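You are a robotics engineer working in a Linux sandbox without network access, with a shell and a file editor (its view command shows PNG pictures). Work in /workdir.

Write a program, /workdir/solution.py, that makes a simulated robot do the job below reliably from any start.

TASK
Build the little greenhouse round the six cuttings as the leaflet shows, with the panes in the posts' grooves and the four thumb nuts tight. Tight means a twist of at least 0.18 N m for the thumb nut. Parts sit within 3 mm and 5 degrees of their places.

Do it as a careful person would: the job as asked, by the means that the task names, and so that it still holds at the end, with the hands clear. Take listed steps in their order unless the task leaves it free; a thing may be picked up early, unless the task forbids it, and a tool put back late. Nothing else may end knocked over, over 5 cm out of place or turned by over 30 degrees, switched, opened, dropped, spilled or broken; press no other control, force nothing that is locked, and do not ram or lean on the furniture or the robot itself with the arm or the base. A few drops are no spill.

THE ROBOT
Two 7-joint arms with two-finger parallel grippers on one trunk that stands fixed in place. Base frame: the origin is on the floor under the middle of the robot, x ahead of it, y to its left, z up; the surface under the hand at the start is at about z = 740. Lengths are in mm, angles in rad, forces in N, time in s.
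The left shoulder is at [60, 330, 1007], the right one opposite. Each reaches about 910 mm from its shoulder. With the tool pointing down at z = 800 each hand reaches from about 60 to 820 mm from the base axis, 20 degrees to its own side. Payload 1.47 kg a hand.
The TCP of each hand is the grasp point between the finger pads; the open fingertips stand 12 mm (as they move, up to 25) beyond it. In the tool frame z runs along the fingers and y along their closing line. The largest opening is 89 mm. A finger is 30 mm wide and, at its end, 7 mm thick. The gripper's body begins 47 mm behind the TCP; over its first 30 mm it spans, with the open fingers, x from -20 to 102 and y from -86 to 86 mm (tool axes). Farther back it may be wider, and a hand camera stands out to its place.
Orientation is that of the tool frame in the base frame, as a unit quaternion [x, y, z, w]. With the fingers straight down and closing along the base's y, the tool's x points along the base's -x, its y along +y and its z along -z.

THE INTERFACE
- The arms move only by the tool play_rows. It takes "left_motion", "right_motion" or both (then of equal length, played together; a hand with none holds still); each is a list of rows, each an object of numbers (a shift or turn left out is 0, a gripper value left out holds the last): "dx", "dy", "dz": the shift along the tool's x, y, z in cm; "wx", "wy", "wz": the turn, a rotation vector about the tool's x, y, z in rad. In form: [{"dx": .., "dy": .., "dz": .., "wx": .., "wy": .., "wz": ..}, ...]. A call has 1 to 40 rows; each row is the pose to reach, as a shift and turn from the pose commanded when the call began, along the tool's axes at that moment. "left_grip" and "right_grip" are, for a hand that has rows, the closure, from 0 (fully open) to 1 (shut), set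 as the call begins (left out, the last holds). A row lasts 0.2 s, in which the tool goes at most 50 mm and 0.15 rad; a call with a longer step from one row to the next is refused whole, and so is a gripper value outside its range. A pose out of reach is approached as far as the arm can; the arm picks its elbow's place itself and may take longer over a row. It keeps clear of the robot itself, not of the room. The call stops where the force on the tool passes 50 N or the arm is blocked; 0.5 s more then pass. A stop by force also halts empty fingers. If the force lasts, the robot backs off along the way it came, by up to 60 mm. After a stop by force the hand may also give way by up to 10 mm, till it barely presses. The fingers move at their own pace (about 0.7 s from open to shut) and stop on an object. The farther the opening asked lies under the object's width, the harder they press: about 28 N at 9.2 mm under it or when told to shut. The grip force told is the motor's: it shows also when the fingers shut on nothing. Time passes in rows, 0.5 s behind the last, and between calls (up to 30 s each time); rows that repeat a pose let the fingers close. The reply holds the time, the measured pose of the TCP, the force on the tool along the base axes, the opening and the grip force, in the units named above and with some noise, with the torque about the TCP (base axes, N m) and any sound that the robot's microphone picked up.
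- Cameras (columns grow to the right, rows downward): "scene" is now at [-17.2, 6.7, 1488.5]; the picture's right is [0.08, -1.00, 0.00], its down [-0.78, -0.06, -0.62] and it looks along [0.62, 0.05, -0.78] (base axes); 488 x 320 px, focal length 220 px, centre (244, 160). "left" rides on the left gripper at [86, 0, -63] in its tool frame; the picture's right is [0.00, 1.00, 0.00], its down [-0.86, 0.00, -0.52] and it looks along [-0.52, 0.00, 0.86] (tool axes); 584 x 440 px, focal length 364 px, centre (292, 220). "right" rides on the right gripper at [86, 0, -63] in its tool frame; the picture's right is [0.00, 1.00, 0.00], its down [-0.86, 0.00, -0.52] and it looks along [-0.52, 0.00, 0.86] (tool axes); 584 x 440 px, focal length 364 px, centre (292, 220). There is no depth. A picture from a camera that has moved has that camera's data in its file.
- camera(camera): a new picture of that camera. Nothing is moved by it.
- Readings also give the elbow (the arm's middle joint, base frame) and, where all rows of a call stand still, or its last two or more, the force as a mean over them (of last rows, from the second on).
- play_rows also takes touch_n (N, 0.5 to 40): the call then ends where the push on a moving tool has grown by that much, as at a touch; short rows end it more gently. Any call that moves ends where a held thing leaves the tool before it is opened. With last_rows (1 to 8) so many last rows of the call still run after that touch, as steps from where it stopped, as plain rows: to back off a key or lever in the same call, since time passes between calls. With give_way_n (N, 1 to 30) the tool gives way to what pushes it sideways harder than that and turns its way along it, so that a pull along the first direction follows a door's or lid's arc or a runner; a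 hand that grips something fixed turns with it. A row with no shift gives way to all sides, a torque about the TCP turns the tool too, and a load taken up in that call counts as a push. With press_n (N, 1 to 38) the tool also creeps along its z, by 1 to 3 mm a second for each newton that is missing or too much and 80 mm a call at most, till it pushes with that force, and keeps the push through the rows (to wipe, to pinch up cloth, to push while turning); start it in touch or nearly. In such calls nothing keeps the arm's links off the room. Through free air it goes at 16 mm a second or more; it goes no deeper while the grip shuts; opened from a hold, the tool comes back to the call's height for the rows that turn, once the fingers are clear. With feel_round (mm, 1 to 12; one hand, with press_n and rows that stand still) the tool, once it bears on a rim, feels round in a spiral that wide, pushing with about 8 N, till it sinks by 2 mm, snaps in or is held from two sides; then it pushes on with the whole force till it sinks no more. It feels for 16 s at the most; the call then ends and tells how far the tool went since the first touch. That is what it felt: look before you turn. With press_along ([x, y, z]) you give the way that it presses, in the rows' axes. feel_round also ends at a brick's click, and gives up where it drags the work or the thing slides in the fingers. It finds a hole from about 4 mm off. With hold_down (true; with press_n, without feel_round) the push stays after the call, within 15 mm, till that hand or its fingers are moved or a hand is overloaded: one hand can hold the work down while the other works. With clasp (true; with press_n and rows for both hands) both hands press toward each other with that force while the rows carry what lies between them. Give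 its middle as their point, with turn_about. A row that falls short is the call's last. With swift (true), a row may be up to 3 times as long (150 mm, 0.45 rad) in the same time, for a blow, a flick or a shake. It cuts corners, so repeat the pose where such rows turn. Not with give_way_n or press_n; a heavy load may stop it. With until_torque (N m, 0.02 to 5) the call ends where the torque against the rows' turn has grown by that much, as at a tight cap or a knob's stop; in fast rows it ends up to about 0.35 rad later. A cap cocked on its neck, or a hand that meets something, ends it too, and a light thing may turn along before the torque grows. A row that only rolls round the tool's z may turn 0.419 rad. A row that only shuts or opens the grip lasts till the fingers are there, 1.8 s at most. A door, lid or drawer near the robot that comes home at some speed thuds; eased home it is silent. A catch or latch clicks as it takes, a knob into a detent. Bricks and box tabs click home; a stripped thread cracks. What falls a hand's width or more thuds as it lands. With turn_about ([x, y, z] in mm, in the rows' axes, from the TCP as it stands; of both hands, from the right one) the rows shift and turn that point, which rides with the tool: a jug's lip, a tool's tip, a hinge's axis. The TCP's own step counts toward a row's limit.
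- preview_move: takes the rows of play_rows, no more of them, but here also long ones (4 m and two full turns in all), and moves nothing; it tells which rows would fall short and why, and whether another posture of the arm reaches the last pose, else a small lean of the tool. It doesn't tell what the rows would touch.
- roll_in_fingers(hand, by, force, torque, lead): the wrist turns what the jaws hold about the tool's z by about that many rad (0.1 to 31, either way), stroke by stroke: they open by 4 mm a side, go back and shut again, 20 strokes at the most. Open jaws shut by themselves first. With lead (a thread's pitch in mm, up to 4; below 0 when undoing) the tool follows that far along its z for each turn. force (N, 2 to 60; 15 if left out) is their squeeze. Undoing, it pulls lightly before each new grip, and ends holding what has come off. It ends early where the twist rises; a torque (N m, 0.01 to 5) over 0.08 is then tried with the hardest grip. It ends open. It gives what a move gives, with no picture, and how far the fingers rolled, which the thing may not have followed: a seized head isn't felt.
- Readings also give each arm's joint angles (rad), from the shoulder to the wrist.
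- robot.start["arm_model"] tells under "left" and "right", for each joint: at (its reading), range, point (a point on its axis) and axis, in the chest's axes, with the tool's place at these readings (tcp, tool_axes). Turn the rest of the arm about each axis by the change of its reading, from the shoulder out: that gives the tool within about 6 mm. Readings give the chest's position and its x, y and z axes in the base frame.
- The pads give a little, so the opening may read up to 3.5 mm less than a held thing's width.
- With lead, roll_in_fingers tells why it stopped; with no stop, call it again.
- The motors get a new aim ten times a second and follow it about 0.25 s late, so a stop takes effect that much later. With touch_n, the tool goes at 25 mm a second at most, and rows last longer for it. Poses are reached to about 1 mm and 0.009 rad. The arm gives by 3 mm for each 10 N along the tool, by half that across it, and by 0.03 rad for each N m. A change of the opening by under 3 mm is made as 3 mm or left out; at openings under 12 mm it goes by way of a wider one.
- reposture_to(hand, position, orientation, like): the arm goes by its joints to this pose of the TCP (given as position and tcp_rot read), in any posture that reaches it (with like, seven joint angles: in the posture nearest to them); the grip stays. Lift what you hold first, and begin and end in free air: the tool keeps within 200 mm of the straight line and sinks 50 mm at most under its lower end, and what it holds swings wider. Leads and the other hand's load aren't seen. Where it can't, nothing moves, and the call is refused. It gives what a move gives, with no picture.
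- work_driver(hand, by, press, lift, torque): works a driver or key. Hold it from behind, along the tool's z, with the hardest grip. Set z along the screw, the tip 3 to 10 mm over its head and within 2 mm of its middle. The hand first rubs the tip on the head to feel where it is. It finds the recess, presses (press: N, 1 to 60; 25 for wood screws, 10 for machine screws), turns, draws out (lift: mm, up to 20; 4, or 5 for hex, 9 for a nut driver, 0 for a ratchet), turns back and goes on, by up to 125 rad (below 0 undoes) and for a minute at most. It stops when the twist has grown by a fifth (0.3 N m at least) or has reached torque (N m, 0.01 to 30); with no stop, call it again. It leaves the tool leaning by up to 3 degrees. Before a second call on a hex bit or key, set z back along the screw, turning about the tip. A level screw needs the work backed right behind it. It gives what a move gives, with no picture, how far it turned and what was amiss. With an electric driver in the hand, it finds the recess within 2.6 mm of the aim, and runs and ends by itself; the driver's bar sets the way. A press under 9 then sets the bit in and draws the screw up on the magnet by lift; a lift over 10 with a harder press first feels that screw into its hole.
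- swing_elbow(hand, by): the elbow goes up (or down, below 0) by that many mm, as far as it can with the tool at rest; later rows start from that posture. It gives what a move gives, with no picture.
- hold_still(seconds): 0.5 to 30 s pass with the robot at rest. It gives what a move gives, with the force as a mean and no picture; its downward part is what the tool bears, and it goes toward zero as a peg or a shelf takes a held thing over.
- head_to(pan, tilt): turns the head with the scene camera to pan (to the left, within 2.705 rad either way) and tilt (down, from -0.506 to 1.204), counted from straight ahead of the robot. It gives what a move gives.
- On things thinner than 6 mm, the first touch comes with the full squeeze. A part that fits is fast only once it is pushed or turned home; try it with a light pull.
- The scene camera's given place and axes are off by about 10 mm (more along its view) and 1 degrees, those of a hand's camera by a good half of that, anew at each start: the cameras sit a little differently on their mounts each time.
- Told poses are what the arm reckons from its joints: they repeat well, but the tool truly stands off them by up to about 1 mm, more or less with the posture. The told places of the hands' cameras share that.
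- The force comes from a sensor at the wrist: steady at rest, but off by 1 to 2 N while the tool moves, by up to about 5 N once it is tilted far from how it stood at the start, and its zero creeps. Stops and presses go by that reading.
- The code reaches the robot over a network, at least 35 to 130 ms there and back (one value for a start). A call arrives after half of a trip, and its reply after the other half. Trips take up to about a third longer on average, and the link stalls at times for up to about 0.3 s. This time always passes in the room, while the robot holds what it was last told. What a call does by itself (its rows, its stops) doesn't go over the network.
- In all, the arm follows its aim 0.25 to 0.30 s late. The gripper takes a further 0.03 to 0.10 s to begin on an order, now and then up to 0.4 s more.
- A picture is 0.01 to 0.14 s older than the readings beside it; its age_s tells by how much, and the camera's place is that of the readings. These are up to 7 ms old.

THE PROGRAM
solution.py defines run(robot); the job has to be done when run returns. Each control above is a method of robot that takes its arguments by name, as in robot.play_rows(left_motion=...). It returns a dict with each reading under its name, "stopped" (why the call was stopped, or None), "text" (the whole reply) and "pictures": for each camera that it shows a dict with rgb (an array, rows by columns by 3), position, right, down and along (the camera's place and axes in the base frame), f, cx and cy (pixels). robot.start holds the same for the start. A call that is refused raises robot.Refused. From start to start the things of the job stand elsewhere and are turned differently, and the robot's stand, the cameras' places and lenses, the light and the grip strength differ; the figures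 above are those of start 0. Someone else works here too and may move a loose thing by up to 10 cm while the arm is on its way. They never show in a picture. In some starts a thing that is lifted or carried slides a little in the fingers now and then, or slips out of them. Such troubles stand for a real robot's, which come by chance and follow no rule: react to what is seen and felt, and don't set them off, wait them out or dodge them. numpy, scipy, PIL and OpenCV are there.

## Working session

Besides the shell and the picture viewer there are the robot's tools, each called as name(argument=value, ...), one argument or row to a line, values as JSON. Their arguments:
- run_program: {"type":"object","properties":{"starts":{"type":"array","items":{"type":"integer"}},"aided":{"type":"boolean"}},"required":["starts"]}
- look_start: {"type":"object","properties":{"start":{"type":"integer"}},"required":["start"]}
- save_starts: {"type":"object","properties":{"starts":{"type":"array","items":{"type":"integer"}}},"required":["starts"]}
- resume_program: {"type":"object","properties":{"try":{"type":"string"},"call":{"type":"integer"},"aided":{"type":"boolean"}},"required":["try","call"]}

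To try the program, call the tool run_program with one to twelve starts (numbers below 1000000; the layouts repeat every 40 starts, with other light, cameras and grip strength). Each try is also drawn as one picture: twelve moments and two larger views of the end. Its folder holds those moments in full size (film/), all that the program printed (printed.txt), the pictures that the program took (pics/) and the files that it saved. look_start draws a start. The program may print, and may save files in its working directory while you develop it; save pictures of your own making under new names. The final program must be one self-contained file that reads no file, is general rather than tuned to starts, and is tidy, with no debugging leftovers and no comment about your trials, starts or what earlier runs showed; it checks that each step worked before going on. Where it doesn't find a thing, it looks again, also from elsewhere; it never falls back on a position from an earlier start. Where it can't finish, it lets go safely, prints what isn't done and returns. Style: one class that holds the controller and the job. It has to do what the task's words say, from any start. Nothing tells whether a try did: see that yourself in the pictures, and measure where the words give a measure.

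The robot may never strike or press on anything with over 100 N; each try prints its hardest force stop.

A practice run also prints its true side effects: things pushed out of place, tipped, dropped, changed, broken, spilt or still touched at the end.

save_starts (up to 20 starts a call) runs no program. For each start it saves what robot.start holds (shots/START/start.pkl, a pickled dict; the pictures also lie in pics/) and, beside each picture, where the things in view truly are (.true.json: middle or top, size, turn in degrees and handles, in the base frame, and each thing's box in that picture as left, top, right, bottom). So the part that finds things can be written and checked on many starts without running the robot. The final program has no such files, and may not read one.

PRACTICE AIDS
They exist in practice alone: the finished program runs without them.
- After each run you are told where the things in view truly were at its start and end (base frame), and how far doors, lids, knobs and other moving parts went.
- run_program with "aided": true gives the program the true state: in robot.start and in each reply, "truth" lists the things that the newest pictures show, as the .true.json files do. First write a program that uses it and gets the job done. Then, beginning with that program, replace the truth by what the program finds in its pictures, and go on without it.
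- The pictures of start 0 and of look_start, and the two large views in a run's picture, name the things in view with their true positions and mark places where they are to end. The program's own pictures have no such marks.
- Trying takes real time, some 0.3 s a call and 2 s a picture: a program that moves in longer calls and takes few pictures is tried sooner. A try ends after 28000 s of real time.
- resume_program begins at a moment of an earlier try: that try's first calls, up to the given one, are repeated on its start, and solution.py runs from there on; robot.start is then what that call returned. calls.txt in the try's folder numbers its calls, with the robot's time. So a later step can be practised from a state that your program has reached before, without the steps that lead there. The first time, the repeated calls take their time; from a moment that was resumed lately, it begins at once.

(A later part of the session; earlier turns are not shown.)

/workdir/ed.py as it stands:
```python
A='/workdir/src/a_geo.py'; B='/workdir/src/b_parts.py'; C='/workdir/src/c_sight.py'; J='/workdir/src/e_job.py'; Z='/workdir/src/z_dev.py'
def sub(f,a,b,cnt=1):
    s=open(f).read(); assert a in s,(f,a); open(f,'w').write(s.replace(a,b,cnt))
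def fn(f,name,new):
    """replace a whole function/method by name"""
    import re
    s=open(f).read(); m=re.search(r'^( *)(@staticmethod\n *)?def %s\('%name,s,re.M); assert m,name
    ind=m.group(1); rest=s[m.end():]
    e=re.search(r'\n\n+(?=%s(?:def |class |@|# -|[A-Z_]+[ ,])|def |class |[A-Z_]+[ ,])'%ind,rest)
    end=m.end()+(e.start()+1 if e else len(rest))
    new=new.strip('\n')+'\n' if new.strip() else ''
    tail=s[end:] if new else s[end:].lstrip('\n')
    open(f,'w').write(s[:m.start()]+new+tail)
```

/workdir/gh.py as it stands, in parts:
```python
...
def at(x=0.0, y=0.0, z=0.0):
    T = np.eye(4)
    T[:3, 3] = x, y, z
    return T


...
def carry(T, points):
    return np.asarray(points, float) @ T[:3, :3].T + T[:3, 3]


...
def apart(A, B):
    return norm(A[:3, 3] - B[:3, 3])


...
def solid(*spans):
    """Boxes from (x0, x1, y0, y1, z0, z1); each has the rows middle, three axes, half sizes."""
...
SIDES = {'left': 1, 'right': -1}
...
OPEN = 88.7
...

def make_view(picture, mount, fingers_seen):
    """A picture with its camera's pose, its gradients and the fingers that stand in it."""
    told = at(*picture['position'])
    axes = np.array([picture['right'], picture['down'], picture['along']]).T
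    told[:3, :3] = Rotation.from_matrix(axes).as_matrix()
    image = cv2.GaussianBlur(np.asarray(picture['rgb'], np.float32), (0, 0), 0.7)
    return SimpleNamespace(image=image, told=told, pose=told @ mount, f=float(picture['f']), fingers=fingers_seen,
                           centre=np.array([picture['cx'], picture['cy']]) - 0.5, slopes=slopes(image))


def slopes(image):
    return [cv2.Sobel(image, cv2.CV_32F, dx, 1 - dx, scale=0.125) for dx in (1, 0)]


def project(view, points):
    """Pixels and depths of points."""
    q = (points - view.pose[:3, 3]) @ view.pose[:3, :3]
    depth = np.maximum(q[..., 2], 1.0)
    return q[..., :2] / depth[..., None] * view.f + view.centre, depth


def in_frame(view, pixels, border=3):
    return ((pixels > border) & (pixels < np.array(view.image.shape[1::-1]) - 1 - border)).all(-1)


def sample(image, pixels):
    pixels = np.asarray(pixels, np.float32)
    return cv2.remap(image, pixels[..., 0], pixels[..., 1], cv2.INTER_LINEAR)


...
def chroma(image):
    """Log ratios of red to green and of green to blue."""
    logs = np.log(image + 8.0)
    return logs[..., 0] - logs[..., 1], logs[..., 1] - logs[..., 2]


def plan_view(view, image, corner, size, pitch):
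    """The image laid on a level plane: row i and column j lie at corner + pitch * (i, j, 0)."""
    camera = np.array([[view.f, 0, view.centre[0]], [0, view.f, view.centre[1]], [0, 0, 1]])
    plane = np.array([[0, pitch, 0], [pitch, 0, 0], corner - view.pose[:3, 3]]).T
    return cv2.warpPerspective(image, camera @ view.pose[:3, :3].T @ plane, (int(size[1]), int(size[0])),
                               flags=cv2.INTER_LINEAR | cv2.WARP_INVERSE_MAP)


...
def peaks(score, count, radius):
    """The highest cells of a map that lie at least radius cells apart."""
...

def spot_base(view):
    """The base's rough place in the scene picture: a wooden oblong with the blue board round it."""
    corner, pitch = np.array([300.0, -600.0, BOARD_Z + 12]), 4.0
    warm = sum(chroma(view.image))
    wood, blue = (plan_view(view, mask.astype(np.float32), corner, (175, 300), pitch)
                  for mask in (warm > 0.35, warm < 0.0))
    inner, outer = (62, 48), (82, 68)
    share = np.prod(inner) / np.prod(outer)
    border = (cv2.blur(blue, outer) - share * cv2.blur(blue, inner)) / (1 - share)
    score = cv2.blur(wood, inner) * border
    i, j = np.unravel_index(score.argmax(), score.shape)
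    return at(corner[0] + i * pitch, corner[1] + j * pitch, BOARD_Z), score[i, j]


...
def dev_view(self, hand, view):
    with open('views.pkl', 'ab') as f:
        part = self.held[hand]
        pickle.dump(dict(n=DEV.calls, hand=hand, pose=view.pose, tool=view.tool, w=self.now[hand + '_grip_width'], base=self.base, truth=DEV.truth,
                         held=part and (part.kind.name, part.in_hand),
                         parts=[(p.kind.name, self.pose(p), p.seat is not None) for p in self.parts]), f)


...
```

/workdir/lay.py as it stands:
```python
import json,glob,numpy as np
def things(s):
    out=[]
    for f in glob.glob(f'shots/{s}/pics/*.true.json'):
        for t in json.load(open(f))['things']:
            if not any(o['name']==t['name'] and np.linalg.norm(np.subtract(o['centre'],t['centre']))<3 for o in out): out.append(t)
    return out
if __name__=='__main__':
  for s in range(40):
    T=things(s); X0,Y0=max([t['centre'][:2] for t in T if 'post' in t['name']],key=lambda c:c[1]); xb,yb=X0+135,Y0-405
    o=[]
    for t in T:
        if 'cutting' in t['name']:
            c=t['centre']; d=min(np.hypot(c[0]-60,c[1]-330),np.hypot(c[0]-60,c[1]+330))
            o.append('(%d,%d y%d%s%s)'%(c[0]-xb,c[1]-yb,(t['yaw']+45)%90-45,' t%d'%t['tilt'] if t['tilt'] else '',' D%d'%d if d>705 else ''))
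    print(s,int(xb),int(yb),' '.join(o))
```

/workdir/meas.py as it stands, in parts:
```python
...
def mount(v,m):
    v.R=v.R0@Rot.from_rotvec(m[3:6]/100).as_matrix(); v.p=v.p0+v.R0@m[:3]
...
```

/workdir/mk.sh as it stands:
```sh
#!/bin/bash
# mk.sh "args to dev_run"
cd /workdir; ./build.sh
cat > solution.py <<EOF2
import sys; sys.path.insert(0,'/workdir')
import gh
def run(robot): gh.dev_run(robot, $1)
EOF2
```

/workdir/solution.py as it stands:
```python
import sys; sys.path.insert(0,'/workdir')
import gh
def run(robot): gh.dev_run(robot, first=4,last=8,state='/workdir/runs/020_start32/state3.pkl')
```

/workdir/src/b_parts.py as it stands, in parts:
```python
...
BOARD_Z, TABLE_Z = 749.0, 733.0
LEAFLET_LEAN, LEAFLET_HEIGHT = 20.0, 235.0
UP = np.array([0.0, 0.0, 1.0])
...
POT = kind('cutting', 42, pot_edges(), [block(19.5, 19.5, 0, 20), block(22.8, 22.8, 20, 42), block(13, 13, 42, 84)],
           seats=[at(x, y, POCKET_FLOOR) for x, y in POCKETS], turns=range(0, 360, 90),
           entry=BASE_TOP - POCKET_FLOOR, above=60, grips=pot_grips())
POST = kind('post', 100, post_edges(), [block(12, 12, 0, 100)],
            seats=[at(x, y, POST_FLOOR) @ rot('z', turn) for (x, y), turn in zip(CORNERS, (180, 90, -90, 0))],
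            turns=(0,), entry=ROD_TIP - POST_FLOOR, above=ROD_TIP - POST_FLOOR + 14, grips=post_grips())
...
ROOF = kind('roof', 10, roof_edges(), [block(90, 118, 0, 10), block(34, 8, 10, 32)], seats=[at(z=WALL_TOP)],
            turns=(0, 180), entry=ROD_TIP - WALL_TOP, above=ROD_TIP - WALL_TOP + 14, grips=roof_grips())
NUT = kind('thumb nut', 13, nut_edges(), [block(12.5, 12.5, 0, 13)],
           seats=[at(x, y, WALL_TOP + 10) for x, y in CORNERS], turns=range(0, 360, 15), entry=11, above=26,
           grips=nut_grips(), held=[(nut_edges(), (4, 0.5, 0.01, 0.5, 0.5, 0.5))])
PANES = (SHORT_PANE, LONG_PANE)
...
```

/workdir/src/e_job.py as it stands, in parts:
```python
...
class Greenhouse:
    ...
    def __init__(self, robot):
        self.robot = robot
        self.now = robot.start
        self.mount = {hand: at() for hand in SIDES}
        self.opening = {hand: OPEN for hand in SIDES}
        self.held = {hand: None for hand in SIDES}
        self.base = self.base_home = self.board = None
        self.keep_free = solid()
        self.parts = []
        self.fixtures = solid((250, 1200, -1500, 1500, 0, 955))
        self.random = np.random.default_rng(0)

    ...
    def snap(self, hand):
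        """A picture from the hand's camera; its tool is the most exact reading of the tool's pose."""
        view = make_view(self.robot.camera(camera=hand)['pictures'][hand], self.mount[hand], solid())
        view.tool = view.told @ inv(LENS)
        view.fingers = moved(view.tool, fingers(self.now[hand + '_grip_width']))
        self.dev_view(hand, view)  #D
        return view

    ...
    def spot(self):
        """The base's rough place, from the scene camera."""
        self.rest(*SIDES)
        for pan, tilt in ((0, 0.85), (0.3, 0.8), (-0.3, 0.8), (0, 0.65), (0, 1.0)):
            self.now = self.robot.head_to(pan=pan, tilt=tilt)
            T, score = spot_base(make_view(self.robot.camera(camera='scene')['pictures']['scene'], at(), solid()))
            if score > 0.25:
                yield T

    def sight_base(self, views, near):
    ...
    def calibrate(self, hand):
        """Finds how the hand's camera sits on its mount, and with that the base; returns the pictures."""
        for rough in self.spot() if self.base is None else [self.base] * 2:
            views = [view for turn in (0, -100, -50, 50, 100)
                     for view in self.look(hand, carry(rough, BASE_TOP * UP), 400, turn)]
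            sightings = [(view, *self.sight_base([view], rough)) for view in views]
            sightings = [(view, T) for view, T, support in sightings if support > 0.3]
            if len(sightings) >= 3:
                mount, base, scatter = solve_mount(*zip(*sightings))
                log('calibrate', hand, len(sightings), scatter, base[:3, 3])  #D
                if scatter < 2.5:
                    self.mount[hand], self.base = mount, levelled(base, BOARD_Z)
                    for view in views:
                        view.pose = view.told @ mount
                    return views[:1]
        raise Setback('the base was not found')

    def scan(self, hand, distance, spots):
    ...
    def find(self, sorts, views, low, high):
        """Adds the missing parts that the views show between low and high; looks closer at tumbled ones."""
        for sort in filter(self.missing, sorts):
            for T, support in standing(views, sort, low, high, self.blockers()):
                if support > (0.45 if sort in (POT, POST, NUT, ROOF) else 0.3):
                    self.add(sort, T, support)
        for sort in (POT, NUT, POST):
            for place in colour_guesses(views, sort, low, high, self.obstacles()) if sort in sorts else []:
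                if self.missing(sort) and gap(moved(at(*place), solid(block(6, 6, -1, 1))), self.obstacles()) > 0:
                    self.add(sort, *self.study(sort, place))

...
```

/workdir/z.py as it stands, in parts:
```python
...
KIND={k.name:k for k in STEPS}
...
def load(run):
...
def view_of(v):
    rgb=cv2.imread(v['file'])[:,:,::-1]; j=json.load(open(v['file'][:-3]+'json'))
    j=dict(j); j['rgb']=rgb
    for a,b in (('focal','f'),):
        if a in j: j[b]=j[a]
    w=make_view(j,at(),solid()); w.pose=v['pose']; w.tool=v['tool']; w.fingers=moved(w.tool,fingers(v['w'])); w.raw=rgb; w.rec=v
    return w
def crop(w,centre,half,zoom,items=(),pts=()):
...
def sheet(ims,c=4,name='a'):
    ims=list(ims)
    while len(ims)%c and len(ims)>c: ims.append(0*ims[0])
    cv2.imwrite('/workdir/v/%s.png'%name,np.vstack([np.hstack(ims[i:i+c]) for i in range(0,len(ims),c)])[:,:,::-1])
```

```bash
cd /workdir && cat > t.py <<'EOF'
from lay import *
for s in range(40):
    T=things(s); X0,Y0=max([t['centre'][:2] for t in T if 'post' in t['name']],key=lambda c:c[1]); xb,yb=X0+135,Y0-405
    o=['%s(%d,%d,%d y%d t%d)'%(t['name'][-4:],t['centre'][0]-xb,t['centre'][1]-yb,t['centre'][2],t['yaw'],t['tilt']) for t in T if t['tilt']>0 and ('cutt' in t['name'] or 'nut' in t['name'])]
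    if o: print(s,int(xb),int(yb),' '.join(o))
EOF
python3 t.py
```

```text
0 615 65 ting(-10,-508,773 y-92 t66)  nut(-213,13,751 y154 t49)
1 715 15 ting(-186,-499,763 y-94 t83)
2 715 65 ting(-182,-478,785 y21 t19)
3 715 15 ting(-174,-501,763 y94 t83)  nut(-212,-97,751 y101 t49)
4 715 -35 ting(-36,-507,772 y-86 t69)
5 715 -35 ting(-157,-467,787 y141 t20)
6 665 115  nut(-213,220,750 y-108 t42)
7 665 65 ting(14,-475,786 y44 t13)
8 665 -35 ting(-171,-510,773 y-92 t67)
9 715 -35 ting(-48,-478,785 y-35 t20)
12 715 -35  nut(-213,280,750 y-106 t43)
13 665 15 ting(-156,-507,772 y-163 t70)
14 565 -85  nut(-212,-142,751 y29 t50)
15 665 115  nut(-212,-1,751 y87 t46)
16 615 15 ting(26,-494,763 y16 t83)
18 715 65 ting(-75,-496,763 y-85 t83)
19 615 115 ting(-67,-504,771 y-21 t72)
20 565 -85 ting(-107,-480,785 y51 t18)
23 565 -35 ting(-100,-508,773 y-5 t66)
24 715 65 ting(30,-478,785 y30 t20) ting(-67,-475,786 y44 t13)  nut(-213,259,750 y-26 t43)
26 565 115  nut(-214,42,748 y21 t20)
27 715 -35 ting(-162,-504,773 y13 t67)
28 565 65 ting(-51,-494,763 y14 t83)  nut(-212,341,752 y-71 t59)
29 665 -35  nut(-214,-82,750 y-163 t43)
30 615 -35 ting(-27,-510,773 y-88 t67)
33 565 15 ting(-136,-480,785 y30 t18) ting(-71,-478,785 y-124 t23)
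35 665 65 ting(-157,-480,785 y-72 t17)
36 565 65 ting(-161,-508,763 y178 t83) ting(-77,-507,763 y90 t83)
37 665 65 ting(-117,-494,763 y-82 t83) ting(-36,-498,771 y74 t69)
39 715 -85 ting(-188,-506,773 y-15 t65)
```

```bash
cd /workdir && cat > t.py <<'EOF'
from z import *
import os
ims=[]
for f in sorted(glob.glob('runs/017_start61/pics/*scene.png'))[1:3]+sorted(glob.glob('runs/017_start32/pics/*scene.png'))[1:2]:
    j=json.load(open(f[:-3]+'json')); j['rgb']=cv2.imread(f)[:,:,::-1]; w=make_view(j,at(),solid()); T,s=spot_base(w); print(f,T[:3,3],s)
    r,y=chroma(w.image); ims.append(np.vstack([j['rgb'],np.dstack([np.clip(128+200*(r+y),0,255)]*3).astype('u1')]))
sheet(ims,3)
out=[]
for f in sorted(glob.glob('runs/*/pics/*scene.png')+glob.glob('shots/*/pics/*scene.png')):
    j=json.load(open(f[:-3]+'json')); j['rgb']=cv2.imread(f)[:,:,::-1]; w=make_view(j,at(),solid()); T,s=spot_base(w)
    if f.startswith('shots'): out.append('%.2f'%s)
print(*out)
EOF
python3 t.py
```

```text
runs/017_start61/pics/008_scene.png [ 300. -600.  749.] 0.0
runs/017_start61/pics/010_scene.png [ 300. -600.  749.] 0.0
runs/017_start32/pics/008_scene.png [568. -32. 749.] 0.7820619903701073
0.64 0.63 0.77 0.75 0.60 0.53 0.82 0.61 0.70 0.63 0.42 0.68 0.63 0.66 0.59 0.73 0.75 0.36 0.46 0.76 0.58 0.71 0.75 0.55 0.77 0.71 0.78 0.62 0.72 0.77 0.78 0.55 0.78 0.65 0.30 0.43 0.63 0.56 0.74 0.48
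```

View /workdir/v/a.png

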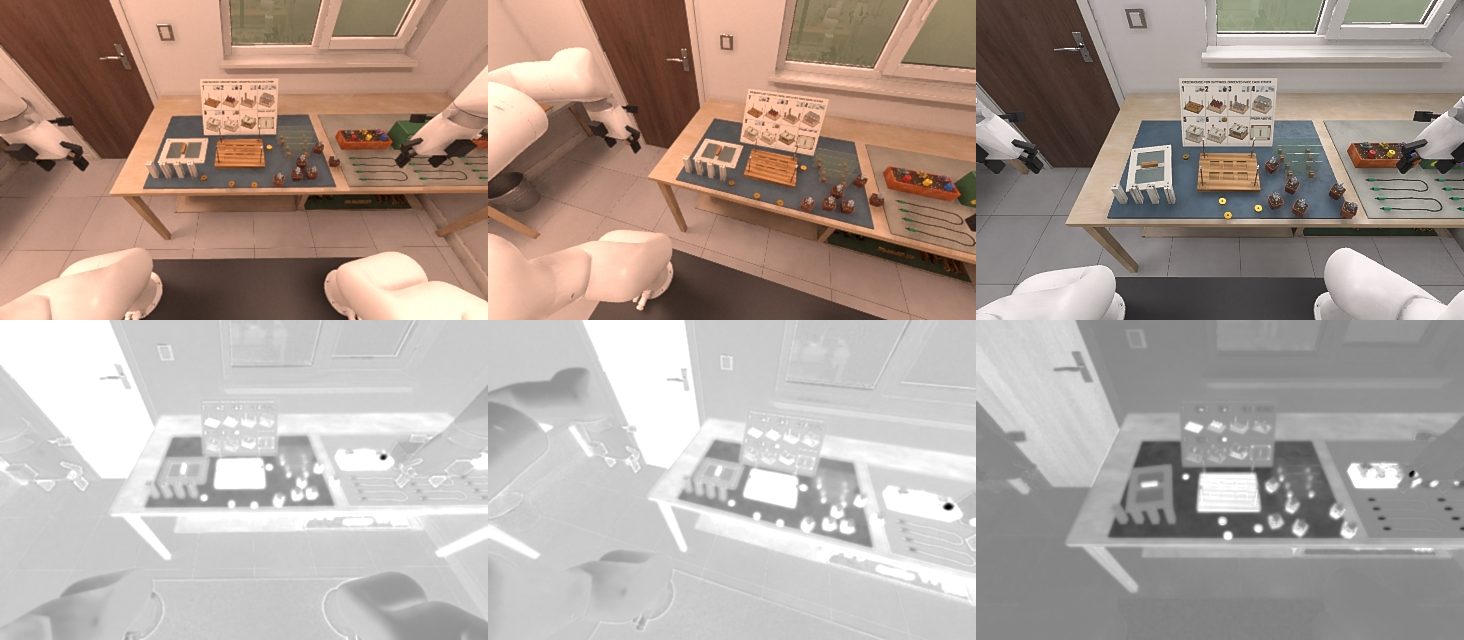

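```bash
cd /workdir && cat > t.py <<'EOF'
from z import *
from lay import things
def rd(f):
    j=json.load(open(f[:-3]+'json')); j['rgb']=cv2.imread(f)[:,:,::-1]; return make_view(j,at(),solid())
def ring_colour(w,base):
    P=np.array([(x,y,0) for x in range(-190,140,10) for y in range(-440,440,10) if abs(x)>110 or abs(y)>140])
    u,d=project(w,carry(base,P)); ok=in_frame(w,u)&(d>50)
    if ok.sum()<100: return None
    c=sample(w.image,u[ok][None])[0]; r,y=chroma(c); return np.median(r),np.median(y),np.median(c[:,1])
rows=[]
for s in range(40):
    T=things(s); X0,Y0=max([t['centre'][:2] for t in T if 'post' in t['name']],key=lambda c:c[1]); base=at(X0+135,Y0-405,749)
    rows.append([ring_colour(rd('shots/%d/pics/000_%s.png'%(s,c)),base) or (np.nan,)*3 for c in ('scene','left','right')])
rows=np.array(rows); print(np.nanpercentile(rows,[0,10,50,90,100],axis=0).reshape(5,-1))
for run in ('17:31','17:38','16:21'):
    V=load(run); print(run)
    for hand in SIDES:
        c=np.array([x for x in (ring_colour(view_of(v),at(*list(V.values())[20]['base'][:3,3])) for n,v in V.items() if n<48 and v['hand']==hand) if x]); print(hand,c.T)
EOF
python3 t.py
```

```text
[[ -0.24  -0.19  60.92  -0.23  -0.19  90.73  -0.2   -0.16  54.8 ]
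 [ -0.15  -0.09  77.41  -0.19  -0.13  94.13  -0.17  -0.12  98.15]
 [ -0.1   -0.04  92.35  -0.12  -0.06 112.75  -0.12  -0.07 115.64]
 [ -0.02   0.04 117.11  -0.06   0.03 141.67  -0.07   0.   151.35]
 [  0.03   0.07 156.37  -0.03   0.07 153.41   0.19   0.16 163.36]]
17:31
left [[ -0.15  -0.16  -0.17  -0.15  -0.17  -0.15  -0.16  -0.14  -0.04  -0.15]
 [ -0.05  -0.05  -0.06  -0.06  -0.06  -0.05  -0.06  -0.05   0.    -0.05]
 [125.85 121.01 132.97 116.08 127.23 123.96 139.08 132.94 140.04 131.3 ]]
right [[ -0.16  -0.16  -0.16  -0.17  -0.16  -0.15  -0.14  -0.14  -0.12  -0.14]
 [ -0.05  -0.05  -0.05  -0.06  -0.05  -0.05  -0.04  -0.03  -0.03  -0.04]
 [130.94 124.13 113.51 120.32 129.51 128.24 134.53 136.32 124.49 135.97]]
17:38
left [[ -0.11  -0.13  -0.15  -0.11  -0.14  -0.13  -0.14  -0.12  -0.05  -0.14]
 [ -0.03  -0.03  -0.05  -0.04  -0.05  -0.04  -0.05  -0.04   0.05  -0.05]
 [130.54 130.75 130.6  129.38 132.96 131.66 143.35 137.31 128.03 127.96]]
right [[ -0.12  -0.14  -0.12  -0.15  -0.12  -0.13  -0.11  -0.11  -0.1   -0.11]
 [ -0.04  -0.05  -0.04  -0.05  -0.04  -0.03  -0.02  -0.02  -0.02  -0.03]
 [128.65 107.55 109.71 120.16 119.39 114.66 137.18 119.24 125.08 126.12]]
16:21
left [[ -0.19  -0.19  -0.2   -0.19  -0.2   -0.19  -0.18  -0.13  -0.12  -0.13  -0.14  -0.02  -0.19]
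 [ -0.17  -0.17  -0.18  -0.16  -0.17  -0.16  -0.15  -0.06  -0.05  -0.05  -0.12  -0.05  -0.17]
 [106.05 118.46 110.52 135.13 128.05 134.26 129.52 126.64 148.31 150.08 100.54 112.29 110.69]]
right [[ -0.15  -0.15  -0.15  -0.16  -0.13  -0.15  -0.15  -0.14  -0.12  -0.15  -0.13  -0.13  -0.14  -0.14  -0.14  -0.13  -0.14  -0.14   0.03   0.03   0.03   0.04   0.02   0.03   0.03   0.05   0.02   0.02   0.01  -0.14  -0.09
    0.13   0.09]
 [ -0.13  -0.14  -0.13  -0.14  -0.12  -0.13  -0.14  -0.13  -0.13  -0.14  -0.09  -0.13  -0.14  -0.13  -0.13  -0.12  -0.14  -0.14  -0.03  -0.03  -0.03  -0.03  -0.04  -0.03  -0.03  -0.03  -0.04  -0.03  -0.05  -0.14  -0.05
    0.07   0.02]
 [107.7   96.76  98.17  90.34 107.08  92.83  98.72 103.46  97.69  87.48  96.36  92.64  83.47  92.37  96.02  92.35  73.94  74.62  81.09  77.5   83.66  83.28  88.54  88.84  79.3   83.1   87.72  86.52  80.02  91.45 108.63
   80.82  83.54]]
```

```bash
cd /workdir && cat > e1.py <<'EOF'
from ed import *
sub(C,'def make_view(picture, mount, fingers_seen):\n    """A picture with its camera\'s pose, its gradients and the fingers that stand in it."""','def make_view(picture, mount, balance=1.0):\n    """A picture with its camera\'s pose, its gradients and the fingers that stand in it."""')
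sub(C,"(0, 0), 0.7)\n    return SimpleNamespace(image=image, told=told, pose=told @ mount, f=float(picture['f']), fingers=fingers_seen,","(0, 0), 0.7) * np.float32(balance)\n    return SimpleNamespace(image=image, told=told, pose=told @ mount, f=float(picture['f']), fingers=solid(),")
sub(C,'''def plan_view(view''','''def white_balance(views, base):
    """Gains for red, green and blue that give the board round the base its own colour."""
    points = carry(base, [(x, y, 0) for x in range(-180, 140, 10) for y in range(-220, 221, 10) if abs(y) > 140 or x < -110])
    colours = []
    for view in views:
        pixels = project(view, points)[0]
        colours.append(sample(view.image, pixels[None])[0, in_frame(view, pixels)])
    red, yellow = np.median(chroma(np.vstack(colours)), axis=1) - BOARD_CHROMA
    return np.exp(1.08 * np.array([-red, 0, yellow], np.float32))


def plan_view(view''')
sub(B,"LEAFLET_LEAN, LEAFLET_HEIGHT =","BOARD_CHROMA = (-0.13, -0.06)\nLEAFLET_LEAN, LEAFLET_HEIGHT =")
fn(C,'spot_base','''
def spot_base(view):
    """Rough places of the base in the scene picture: wooden oblongs with the blue board round them."""
    corner, pitch = np.array([300.0, -600.0, BOARD_Z + 12]), 4.0
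    warm = plan_view(view, sum(chroma(view.image)), corner, (175, 300), pitch)
    wood, blue = (np.clip(0.5 + 8 * (way * (warm - np.median(warm)) - 0.12), 0, 1) for way in (1, -1))
    inner, outer = (62, 48), (82, 68)
    share = np.prod(inner) / np.prod(outer)
    border = (cv2.blur(blue, outer) - share * cv2.blur(blue, inner)) / (1 - share)
    return [at(corner[0] + i * pitch, corner[1] + j * pitch, BOARD_Z)
            for i, j in peaks(cv2.blur(wood, inner) * border - 0.12, 2, 50)]
''')
sub(J,'''            T, score = spot_base(make_view(self.robot.camera(camera='scene')['pictures']['scene'], at(), solid()))
            if score > 0.25:
                yield T
''','''            yield from spot_base(make_view(self.robot.camera(camera='scene')['pictures']['scene'], at()))
''')
sub(J,"self.mount[hand], solid())","self.mount[hand], self.balance[hand])")
sub(J,"        self.opening = {hand: OPEN","        self.balance = {hand: 1.0 for hand in SIDES}\n        self.opening = {hand: OPEN")
sub(J,'''                    for view in views:
                        view.pose = view.told @ mount
                    return views[:1]''','''                    for view in views:
                        view.pose = view.told @ mount
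                    self.balance[hand] = white_balance(views, self.base)
                    views[0].image *= self.balance[hand]
                    return views[:1]''')
sub(J,'''                if support > (0.45 if sort in (POT, POST, NUT, ROOF) else 0.3):''','''                on_board = (T[:2, 3] > self.board[0]).all() and (T[:2, 3] < self.board[1]).all()
                if support > (0.3 if sort in PANES else 0.45) and (on_board or sort not in (POT, NUT)):''')
sub(Z,"tool=view.tool, w=","tool=view.tool, balance=self.balance[hand], w=")
sub('z.py',"make_view(j,at(),solid())","make_view(j,at(),v.get('balance',1))")
EOF
python3 e1.py; ./mk.sh "last=0"; cat > t.py <<'EOF'
from z import *
from lay import things
def rd(f):
    j=json.load(open(f[:-3]+'json')); j['rgb']=cv2.imread(f)[:,:,::-1]; return make_view(j,at())
out=[]
for f in sorted(glob.glob('runs/01[1-7]*/pics/*scene.png')+glob.glob('shots/*/pics/*scene.png')):
    s=int(f.split('/')[1].split('start')[-1])%40
    T=things(s); X0,Y0=max([t['centre'][:2] for t in T if 'post' in t['name']],key=lambda c:c[1]); base=at(X0+135,Y0-405,749)
    g=spot_base(rd(f)); out.append('%d'%apart(g[0],base) if g else 'none')
print(*out)
EOF
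python3 t.py
```

```text
13 11 600 31 14 5 15 15 29 29 15 16 31 27 5 3 13 9 11 15 19 19 19 36 32 12 15 4 7 16 16 13 13 13 13 11 13 13 41 23 11 7 19 21 19 13 31 600 12 3 20 36 21 22 3 13 3 13 31 17 15 14 12 4 35 14 39 21 17 16 13 17 5 13 11 14 20
```

run_program(
  starts=[80,83,104,116,117,108,106],
  aided=true,
)

```text
start 80: the program ran to its end; ended at 140 s after 88 calls; force stops 0; side effects: none; picture: runs/022_start80/film.png
truly, at the start (base frame, mm): cocoon cutting middle [448.0, -222.0, 791.0], turned -71.0 degrees; cocoon cutting middle [605.0, -443.0, 773.0], turned -92.0 degrees; cocoon cutting middle [647.0, -115.0, 791.0], turned -80.0 degrees; cocoon cutting middle [451.0, -321.0, 791.0], turned -171.0 degrees; cocoon cutting middle [535.0, -281.0, 791.0], turned 105.0 degrees; cocoon cutting middle [782.0, -262.0, 791.0], turned -102.0 degrees; corner post middle [480.0, 470.0, 799.0], turned 0.0 degrees; corner post middle [480.0, 408.0, 799.0], turned -180.0 degrees; corner post middle [480.0, 346.0, 799.0], turned -90.0 degrees; corner post middle [480.0, 284.0, 799.0], turned 90.0 degrees; long pane middle [735.0, -235.0, 796.0], turned -90.0 degrees; long pane middle [690.0, -235.0, 796.0], turned -90.0 degrees; short pane middle [645.0, -235.0, 796.0], turned -90.0 degrees; short pane middle [600.0, -235.0, 796.0], turned -90.0 degrees; greenhouse roof middle [645.0, 451.0, 765.0], turned -118.0 degrees; thumb nut middle [402.0, 78.0, 751.0], turned 154.0 degrees
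truly, at the end (base frame, mm): cocoon cutting middle [448.0, -222.0, 791.0], turned -71.0 degrees; cocoon cutting middle [605.0, -443.0, 773.0], turned -92.0 degrees; cocoon cutting middle [647.0, -115.0, 791.0], turned -80.0 degrees; cocoon cutting middle [451.0, -321.0, 791.0], turned -171.0 degrees; cocoon cutting middle [535.0, -281.0, 791.0], turned 105.0 degrees; cocoon cutting middle [782.0, -262.0, 791.0], turned -102.0 degrees; corner post middle [480.0, 470.0, 799.0], turned 0.0 degrees; corner post middle [480.0, 408.0, 799.0], turned -180.0 degrees; corner post middle [480.0, 346.0, 799.0], turned -90.0 degrees; corner post middle [480.0, 284.0, 799.0], turned 90.0 degrees; long pane middle [735.0, -235.0, 796.0], turned -90.0 degrees; long pane middle [690.0, -235.0, 796.0], turned -90.0 degrees; short pane middle [645.0, -235.0, 796.0], turned -90.0 degrees; short pane middle [600.0, -235.0, 796.0], turned -90.0 degrees; greenhouse roof middle [645.0, 451.0, 765.0], turned -118.0 degrees; drip tube middle [467.0, -644.0, 752.0]
ok

start 83: the program ran to its end; ended at 102 s after 59 calls; force stops 0; side effects: none; picture: runs/022_start83/film.png
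truly, at the start (base frame, mm): cocoon cutting middle [546.0, -219.0, 791.0], turned 6.0 degrees; cocoon cutting middle [569.0, -318.0, 791.0], turned -103.0 degrees; cocoon cutting middle [739.0, -399.0, 791.0], turned 53.0 degrees; cocoon cutting middle [678.0, -179.0, 791.0], turned -9.0 degrees; cocoon cutting middle [541.0, -486.0, 763.0], turned 94.0 degrees; cocoon cutting middle [636.0, -288.0, 791.0], turned -83.0 degrees; corner post middle [580.0, 420.0, 799.0], turned 0.0 degrees; corner post middle [580.0, 358.0, 799.0], turned -180.0 degrees; corner post middle [580.0, 296.0, 799.0], turned -90.0 degrees; corner post middle [580.0, 234.0, 799.0], turned 90.0 degrees; long pane middle [835.0, -285.0, 796.0], turned -90.0 degrees; long pane middle [790.0, -285.0, 796.0], turned -90.0 degrees; short pane middle [745.0, -285.0, 796.0], turned -90.0 degrees; short pane middle [700.0, -285.0, 796.0], turned -90.0 degrees; greenhouse roof middle [733.0, 244.0, 765.0], turned -1.0 degrees; thumb nut middle [503.0, -82.0, 751.0], turned 101.0 degrees
truly, at the end (base frame, mm): cocoon cutting middle [546.0, -219.0, 791.0], turned 6.0 degrees; cocoon cutting middle [569.0, -318.0, 791.0], turned -103.0 degrees; cocoon cutting middle [678.0, -179.0, 791.0], turned -9.0 degrees; cocoon cutting middle [541.0, -486.0, 763.0], turned 94.0 degrees; cocoon cutting middle [636.0, -288.0, 791.0], turned -83.0 degrees; corner post middle [580.0, 420.0, 799.0], turned 0.0 degrees; corner post middle [580.0, 358.0, 799.0], turned -180.0 degrees; corner post middle [580.0, 296.0, 799.0], turned -90.0 degrees; corner post middle [580.0, 234.0, 799.0], turned 90.0 degrees; long pane middle [835.0, -285.0, 796.0], turned -90.0 degrees; long pane middle [790.0, -285.0,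 796.0], turned -90.0 degrees; short pane middle [745.0, -285.0, 796.0], turned -90.0 degrees; short pane middle [700.0, -285.0, 796.0], turned -90.0 degrees; greenhouse roof middle [733.0, 244.0, 765.0], turned -1.0 degrees; thumb nut middle [503.0, -82.0, 751.0], turned 101.0 degrees; thumb nut middle [515.0, 86.0, 755.0], turned -95.0 degrees
ok

start 104: the program ran to its end; ended at 199 s after 137 calls; force stops 0; side effects: none; picture: runs/022_start104/film.png
truly, at the start (base frame, mm): cocoon cutting middle [528.0, -313.0, 791.0], turned -126.0 degrees; cocoon cutting middle [524.0, -72.0, 791.0], turned -169.0 degrees; cocoon cutting middle [745.0, -413.0, 785.0], turned 30.0 degrees; cocoon cutting middle [543.0, 65.0, 791.0], turned 128.0 degrees; cocoon cutting middle [605.0, -326.0, 791.0], turned -5.0 degrees; cocoon cutting middle [648.0, -410.0, 786.0], turned 44.0 degrees; corner post middle [580.0, 470.0, 799.0], turned 0.0 degrees; corner post middle [580.0, 408.0, 799.0], turned -180.0 degrees; corner post middle [580.0, 346.0, 799.0], turned -90.0 degrees; corner post middle [580.0, 284.0, 799.0], turned 90.0 degrees; long pane middle [835.0, -235.0, 796.0], turned -90.0 degrees; long pane middle [790.0, -235.0, 796.0], turned -90.0 degrees; short pane middle [745.0, -235.0, 796.0], turned -90.0 degrees; short pane middle [700.0, -235.0, 796.0], turned -90.0 degrees; greenhouse roof middle [818.0, 432.0, 765.0], turned -165.0 degrees; thumb nut middle [502.0, 324.0, 750.0], turned -26.0 degrees
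truly, at the end (base frame, mm): cocoon cutting middle [528.0, -313.0, 791.0], turned -126.0 degrees; cocoon cutting middle [524.0, -72.0, 791.0], turned -169.0 degrees; cocoon cutting middle [745.0, -413.0, 785.0], turned 30.0 degrees; cocoon cutting middle [543.0, 65.0, 791.0], turned 128.0 degrees; cocoon cutting middle [605.0, -326.0, 791.0], turned -5.0 degrees; cocoon cutting middle [648.0, -410.0, 786.0], turned 44.0 degrees; corner post middle [580.0, 470.0, 799.0], turned 0.0 degrees; corner post middle [580.0, 408.0, 799.0], turned -180.0 degrees; corner post middle [580.0, 346.0, 799.0], turned -90.0 degrees; corner post middle [580.0, 284.0, 799.0], turned 90.0 degrees; long pane middle [835.0, -235.0, 796.0], turned -90.0 degrees; long pane middle [790.0, -235.0, 796.0], turned -90.0 degrees; short pane middle [745.0, -235.0, 796.0], turned -90.0 degrees; short pane middle [700.0, -235.0, 796.0], turned -90.0 degrees; greenhouse roof middle [818.0, 432.0, 765.0], turned -165.0 degrees; thumb nut middle [502.0, 324.0, 750.0], turned -26.0 degrees
ok

start 116: the program ran to its end; ended at 152 s after 93 calls; force stops 0; side effects: none; picture: runs/022_start116/film.png
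truly, at the start (base frame, mm): cocoon cutting middle [404.0, -443.0, 763.0], turned 178.0 degrees; cocoon cutting middle [541.0, -132.0, 791.0], turned 0.0 degrees; cocoon cutting middle [379.0, -195.0, 791.0], turned 169.0 degrees; cocoon cutting middle [379.0, -85.0, 791.0], turned -137.0 degrees; cocoon cutting middle [739.0, -306.0, 791.0], turned -163.0 degrees; cocoon cutting middle [488.0, -442.0, 763.0], turned 90.0 degrees; corner post middle [430.0, 470.0, 799.0], turned 0.0 degrees; corner post middle [430.0, 408.0, 799.0], turned -180.0 degrees; corner post middle [430.0, 346.0, 799.0], turned -90.0 degrees; corner post middle [430.0, 284.0, 799.0], turned 90.0 degrees; long pane middle [685.0, -235.0, 796.0], turned -90.0 degrees; long pane middle [640.0, -235.0, 796.0], turned -90.0 degrees; short pane middle [595.0, -235.0, 796.0], turned -90.0 degrees; short pane middle [550.0, -235.0, 796.0], turned -90.0 degrees; greenhouse roof middle [616.0, 451.0, 765.0], turned 49.0 degrees; thumb nut middle [658.0, 259.0, 755.0], turned -22.0 degrees
truly, at the end (base frame, mm): cocoon cutting middle [404.0, -443.0, 763.0], turned 178.0 degrees; cocoon cutting middle [541.0, -132.0, 791.0], turned 0.0 degrees; cocoon cutting middle [379.0, -195.0, 791.0], turned 169.0 degrees; cocoon cutting middle [379.0, -85.0, 791.0], turned -137.0 degrees; cocoon cutting middle [488.0, -442.0, 763.0], turned 90.0 degrees; corner post middle [430.0, 470.0, 799.0], turned 0.0 degrees; corner post middle [430.0, 408.0, 799.0], turned -180.0 degrees; corner post middle [430.0, 346.0, 799.0], turned -90.0 degrees; corner post middle [430.0, 284.0, 799.0], turned 90.0 degrees; greenhouse roof middle [616.0, 451.0, 765.0], turned 49.0 degrees; thumb nut middle [374.0, 0.0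, 755.0], turned 170.0 degrees; thumb nut middle [374.0, 214.0, 755.0], turned 168.0 degrees; thumb nut middle [459.0, -90.0, 755.0], turned 64.0 degrees; greenhouse base middle [565.0, 65.0, 818.0], turned -90.0 degrees; blue work board middle [640.0, 65.0, 757.0], turned -90.0 degrees
ok

start 117: the program ran to its end; ended at 172 s after 121 calls; force stops 0; side effects: none; picture: runs/022_start117/film.png
truly, at the start (base frame, mm): cocoon cutting middle [477.0, -328.0, 791.0], turned -15.0 degrees; cocoon cutting middle [478.0, -241.0, 791.0], turned 25.0 degrees; cocoon cutting middle [548.0, -429.0, 763.0], turned -82.0 degrees; cocoon cutting middle [582.0, -210.0, 791.0], turned -21.0 degrees; cocoon cutting middle [677.0, -117.0, 791.0], turned -51.0 degrees; cocoon cutting middle [629.0, -433.0, 771.0], turned 74.0 degrees; corner post middle [530.0, 470.0, 799.0], turned 0.0 degrees; corner post middle [530.0, 408.0, 799.0], turned -180.0 degrees; corner post middle [530.0, 346.0, 799.0], turned -90.0 degrees; corner post middle [530.0, 284.0, 799.0], turned 90.0 degrees; long pane middle [785.0, -235.0, 796.0], turned -90.0 degrees; long pane middle [740.0, -235.0, 796.0], turned -90.0 degrees; short pane middle [695.0, -235.0, 796.0], turned -90.0 degrees; short pane middle [650.0, -235.0, 796.0], turned -90.0 degrees; greenhouse roof middle [708.0, 412.0, 765.0], turned -179.0 degrees; thumb nut middle [480.0, 163.0, 755.0], turned 44.0 degrees
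truly, at the end (base frame, mm): cocoon cutting middle [477.0, -328.0, 791.0], turned -15.0 degrees; cocoon cutting middle [478.0, -241.0, 791.0], turned 25.0 degrees; cocoon cutting middle [548.0, -429.0, 763.0], turned -82.0 degrees; cocoon cutting middle [582.0, -210.0, 791.0], turned -21.0 degrees; cocoon cutting middle [677.0, -117.0, 791.0], turned -51.0 degrees; cocoon cutting middle [629.0, -433.0, 771.0], turned 74.0 degrees; corner post middle [530.0, 470.0, 799.0], turned 0.0 degrees; corner post middle [530.0, 408.0, 799.0], turned -180.0 degrees; corner post middle [530.0, 346.0, 799.0], turned -90.0 degrees; corner post middle [530.0, 284.0, 799.0], turned 90.0 degrees; long pane middle [785.0, -235.0, 796.0], turned -90.0 degrees; long pane middle [740.0, -235.0, 796.0], turned -90.0 degrees; short pane middle [695.0, -235.0, 796.0], turned -90.0 degrees; short pane middle [650.0, -235.0, 796.0], turned -90.0 degrees; greenhouse roof middle [708.0, 412.0, 765.0], turned -179.0 degrees; thumb nut middle [480.0, 163.0, 755.0], turned 44.0 degrees
ok

start 108: the program ran to its end; ended at 142 s after 83 calls; force stops 0; side effects: none; picture: runs/022_start108/film.png
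truly, at the start (base frame, mm): cocoon cutting middle [477.0, -101.0, 791.0], turned 72.0 degrees; cocoon cutting middle [514.0, -429.0, 763.0], turned 14.0 degrees; cocoon cutting middle [368.0, 15.0, 791.0], turned 99.0 degrees; cocoon cutting middle [388.0, -231.0, 791.0], turned -138.0 degrees; cocoon cutting middle [767.0, -237.0, 791.0], turned 3.0 degrees; cocoon cutting middle [595.0, -376.0, 791.0], turned -24.0 degrees; corner post middle [430.0, 470.0, 799.0], turned 0.0 degrees; corner post middle [430.0, 408.0, 799.0], turned -180.0 degrees; corner post middle [430.0, 346.0, 799.0], turned -90.0 degrees; corner post middle [430.0, 284.0, 799.0], turned 90.0 degrees; long pane middle [685.0, -235.0, 796.0], turned -90.0 degrees; long pane middle [640.0, -235.0, 796.0], turned -90.0 degrees; short pane middle [595.0, -235.0, 796.0], turned -90.0 degrees; short pane middle [550.0, -235.0, 796.0], turned -90.0 degrees; greenhouse roof middle [609.0, 455.0, 765.0], turned -37.0 degrees; thumb nut middle [353.0, 406.0, 752.0], turned -71.0 degrees
truly, at the end (base frame, mm): cocoon cutting middle [477.0, -101.0, 791.0], turned 72.0 degrees; cocoon cutting middle [368.0, 15.0, 791.0], turned 99.0 degrees; cocoon cutting middle [753.0, -295.0, 791.0], turned 3.0 degrees; cocoon cutting middle [595.0, -376.0, 791.0], turned -24.0 degrees; corner post middle [430.0, 470.0, 799.0], turned 0.0 degrees; corner post middle [430.0, 408.0, 799.0], turned -180.0 degrees; corner post middle [430.0, 346.0, 799.0], turned -90.0 degrees; corner post middle [430.0, 284.0, 799.0], turned 90.0 degrees; long pane middle [685.0, -235.0, 796.0], turned -90.0 degrees; long pane middle [640.0, -235.0, 796.0], turned -90.0 degrees; short pane middle [595.0, -235.0, 796.0],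 turned -90.0 degrees; short pane middle [550.0, -235.0, 796.0], turned -90.0 degrees; greenhouse roof middle [609.0, 455.0, 765.0], turned -37.0 degrees; thumb nut middle [353.0, 406.0, 752.0], turned -71.0 degrees; thumb nut middle [588.0, -97.0, 755.0], turned -143.0 degrees; thumb nut middle [375.0, -73.0, 755.0], turned 134.0 degrees
ok

start 106: the program ran to its end; ended at 139 s after 89 calls; force stops 0; side effects: none; picture: runs/022_start106/film.png
truly, at the start (base frame, mm): cocoon cutting middle [582.0, -65.0, 791.0], turned -176.0 degrees; cocoon cutting middle [424.0, -21.0, 791.0], turned 180.0 degrees; cocoon cutting middle [521.0, -362.0, 782.0], turned -161.0 degrees; cocoon cutting middle [388.0, -164.0, 791.0], turned 98.0 degrees; cocoon cutting middle [388.0, -261.0, 791.0], turned 128.0 degrees; cocoon cutting middle [781.0, -169.0, 791.0], turned -38.0 degrees; corner post middle [430.0, 520.0, 799.0], turned 0.0 degrees; corner post middle [430.0, 458.0, 799.0], turned -180.0 degrees; corner post middle [430.0, 396.0, 799.0], turned -90.0 degrees; corner post middle [430.0, 334.0, 799.0], turned 90.0 degrees; long pane middle [685.0, -185.0, 796.0], turned -90.0 degrees; long pane middle [640.0, -185.0, 796.0], turned -90.0 degrees; short pane middle [595.0, -185.0, 796.0], turned -90.0 degrees; short pane middle [550.0, -185.0, 796.0], turned -90.0 degrees; greenhouse roof middle [601.0, 491.0, 765.0], turned -127.0 degrees; thumb nut middle [351.0, 157.0, 748.0], turned 21.0 degrees
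truly, at the end (base frame, mm): cocoon cutting middle [582.0, -65.0, 791.0], turned -176.0 degrees; cocoon cutting middle [424.0, -21.0, 791.0], turned 180.0 degrees; cocoon cutting middle [521.0, -362.0, 782.0], turned -161.0 degrees; cocoon cutting middle [388.0, -164.0, 791.0], turned 98.0 degrees; cocoon cutting middle [388.0, -261.0, 791.0], turned 128.0 degrees; cocoon cutting middle [781.0, -169.0, 791.0], turned -38.0 degrees; corner post middle [430.0, 520.0, 799.0], turned 0.0 degrees; corner post middle [430.0, 458.0, 799.0], turned -180.0 degrees; corner post middle [430.0, 396.0, 799.0], turned -90.0 degrees; corner post middle [430.0, 334.0, 799.0], turned 90.0 degrees; long pane middle [685.0, -185.0, 796.0], turned -90.0 degrees; long pane middle [640.0, -185.0, 796.0], turned -90.0 degrees; short pane middle [595.0, -185.0, 796.0], turned -90.0 degrees; short pane middle [550.0, -185.0, 796.0], turned -90.0 degrees; greenhouse roof middle [601.0, 491.0, 765.0], turned -127.0 degrees; thumb nut middle [351.0, 157.0, 748.0], turned 21.0 degrees
ok
```

```bash
cd /workdir && for d in runs/022_*; do echo "-- $d $(ls $d/study* | wc -l) studies"; grep -E 'calib|board|==|Error|Setb' $d/log.txt | cut -c1-90; grep add $d/log.txt | grep True | awk '{print $4,$5}' | cut -c1-5 | sort | uniq -c | tr '\n' ' '; echo; done
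```

```text
-- runs/022_start104 14 studies
16 31s calibrate left 5 0.23 [714.22 64.73 749.25]
37 64s calibrate right 5 0.31 [714.28 65.23 748.62]
47 77s board [-200. -448.] [352. 444.] [160.01 -5.84 0.] 218.00
137 199s == stage 0 done; cpu 18
      3 cutti       2 long        4 post        1 roof        2 short       4 thumb 
-- runs/022_start106 8 studies
16 30s calibrate left 5 0.21 [565.74 115.6 749.09]
37 62s calibrate right 5 0.15 [565.27 114.85 748.64]
47 74s board [-200. -448.] [352. 448.] [160. -3.86 0.] 216.00
89 139s == stage 0 done; cpu 16
      3 cutti       2 long        4 post        1 roof        2 short       3 thumb 
-- runs/022_start108 5 studies
16 30s calibrate left 5 0.40 [564.65 65.74 748.34]
37 62s calibrate right 5 0.30 [564.8 65.05 748.25]
47 75s board [-204. -448.] [352. 448.] [160. 1.95 0.] 214.00
83 141s == stage 0 done; cpu 16
      6 cutti       2 long        4 post        1 roof        2 short       3 thumb 
-- runs/022_start116 9 studies
16 29s calibrate left 5 0.13 [564.67 65.25 749.25]
37 60s calibrate right 5 0.27 [565.2 65.17 748.45]
47 72s board [-204. -448.] [352. 448.] [160. 0.11 0.] 212.00
93 152s == stage 0 done; cpu 18
      5 cutti       2 long        4 post        1 roof        2 short       4 thumb 
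-- runs/022_start117 12 studies
16 30s calibrate left 5 0.14 [665.27 65.08 749.48]
37 62s calibrate right 5 0.25 [664.44 65.12 747.67]
47 74s board [-200. -448.] [352. 448.] [159.99 -4.27 0.] 216.00
121 172s == stage 0 done; cpu 18
      5 cutti       2 long        4 post        1 roof        2 short       4 thumb 
-- runs/022_start80 8 studies
16 29s calibrate left 5 0.26 [615.49 65. 749.63]
37 61s calibrate right 5 0.22 [614.62 63.5 747.73]
47 73s board [-200. -448.] [352. 448.] [160. -3.86 0.] 220.00
88 140s == stage 0 done; cpu 17
      5 cutti       2 long        4 post        1 roof        2 short       4 thumb 
-- runs/022_start83 2 studies
16 30s calibrate left 5 0.19 [714.77 15.07 748.97]
37 62s calibrate right 5 0.14 [714.92 14.78 748.37]
47 74s board [-204. -448.] [352. 448.] [160. -3.93 0.] 216.00
59 102s == stage 0 done; cpu 16
      6 cutti       2 long        4 post        1 roof        2 short       4 thumb 
```

```bash
cd /workdir && cat >> z.py <<'EOF'
def studies(pat):
    for f in sorted(glob.glob('/workdir/runs/%s/study*.pkl'%pat)):
        name,place,views,truth,blockers=pickle.load(open(f,'rb'))
        for w in views:
            w.image=w.image.astype(np.float32); w.slopes=slopes(w.image); w.raw=np.clip(w.image,0,255).astype('u1')
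        yield SimpleNamespace(file=f,tag=f.split('start')[1].replace('/study',':')[:-4],sort=KIND[name],place=place,views=views,truth=truth,blockers=blockers)
def label(im,t):
    cv2.putText(im,t,(2,12),0,.42,(255,255,0),1,cv2.LINE_AA); return im
EOF
cat > t.py <<'EOF'
from z import *
ims=[]
for s in studies('022_*'):
    if not s.views: print(s.tag,'no views'); continue
    w=s.views[0]; ims.append(label(crop(w,project(w,s.place)[0],(75,75),1),s.tag+s.sort.name[:3]+' %d'%len(s.views)))
sheet(ims,12)
EOF
python3 t.py
```

```text
106:061 no views
108:060 no views
108:071 no views
116:051 no views
```

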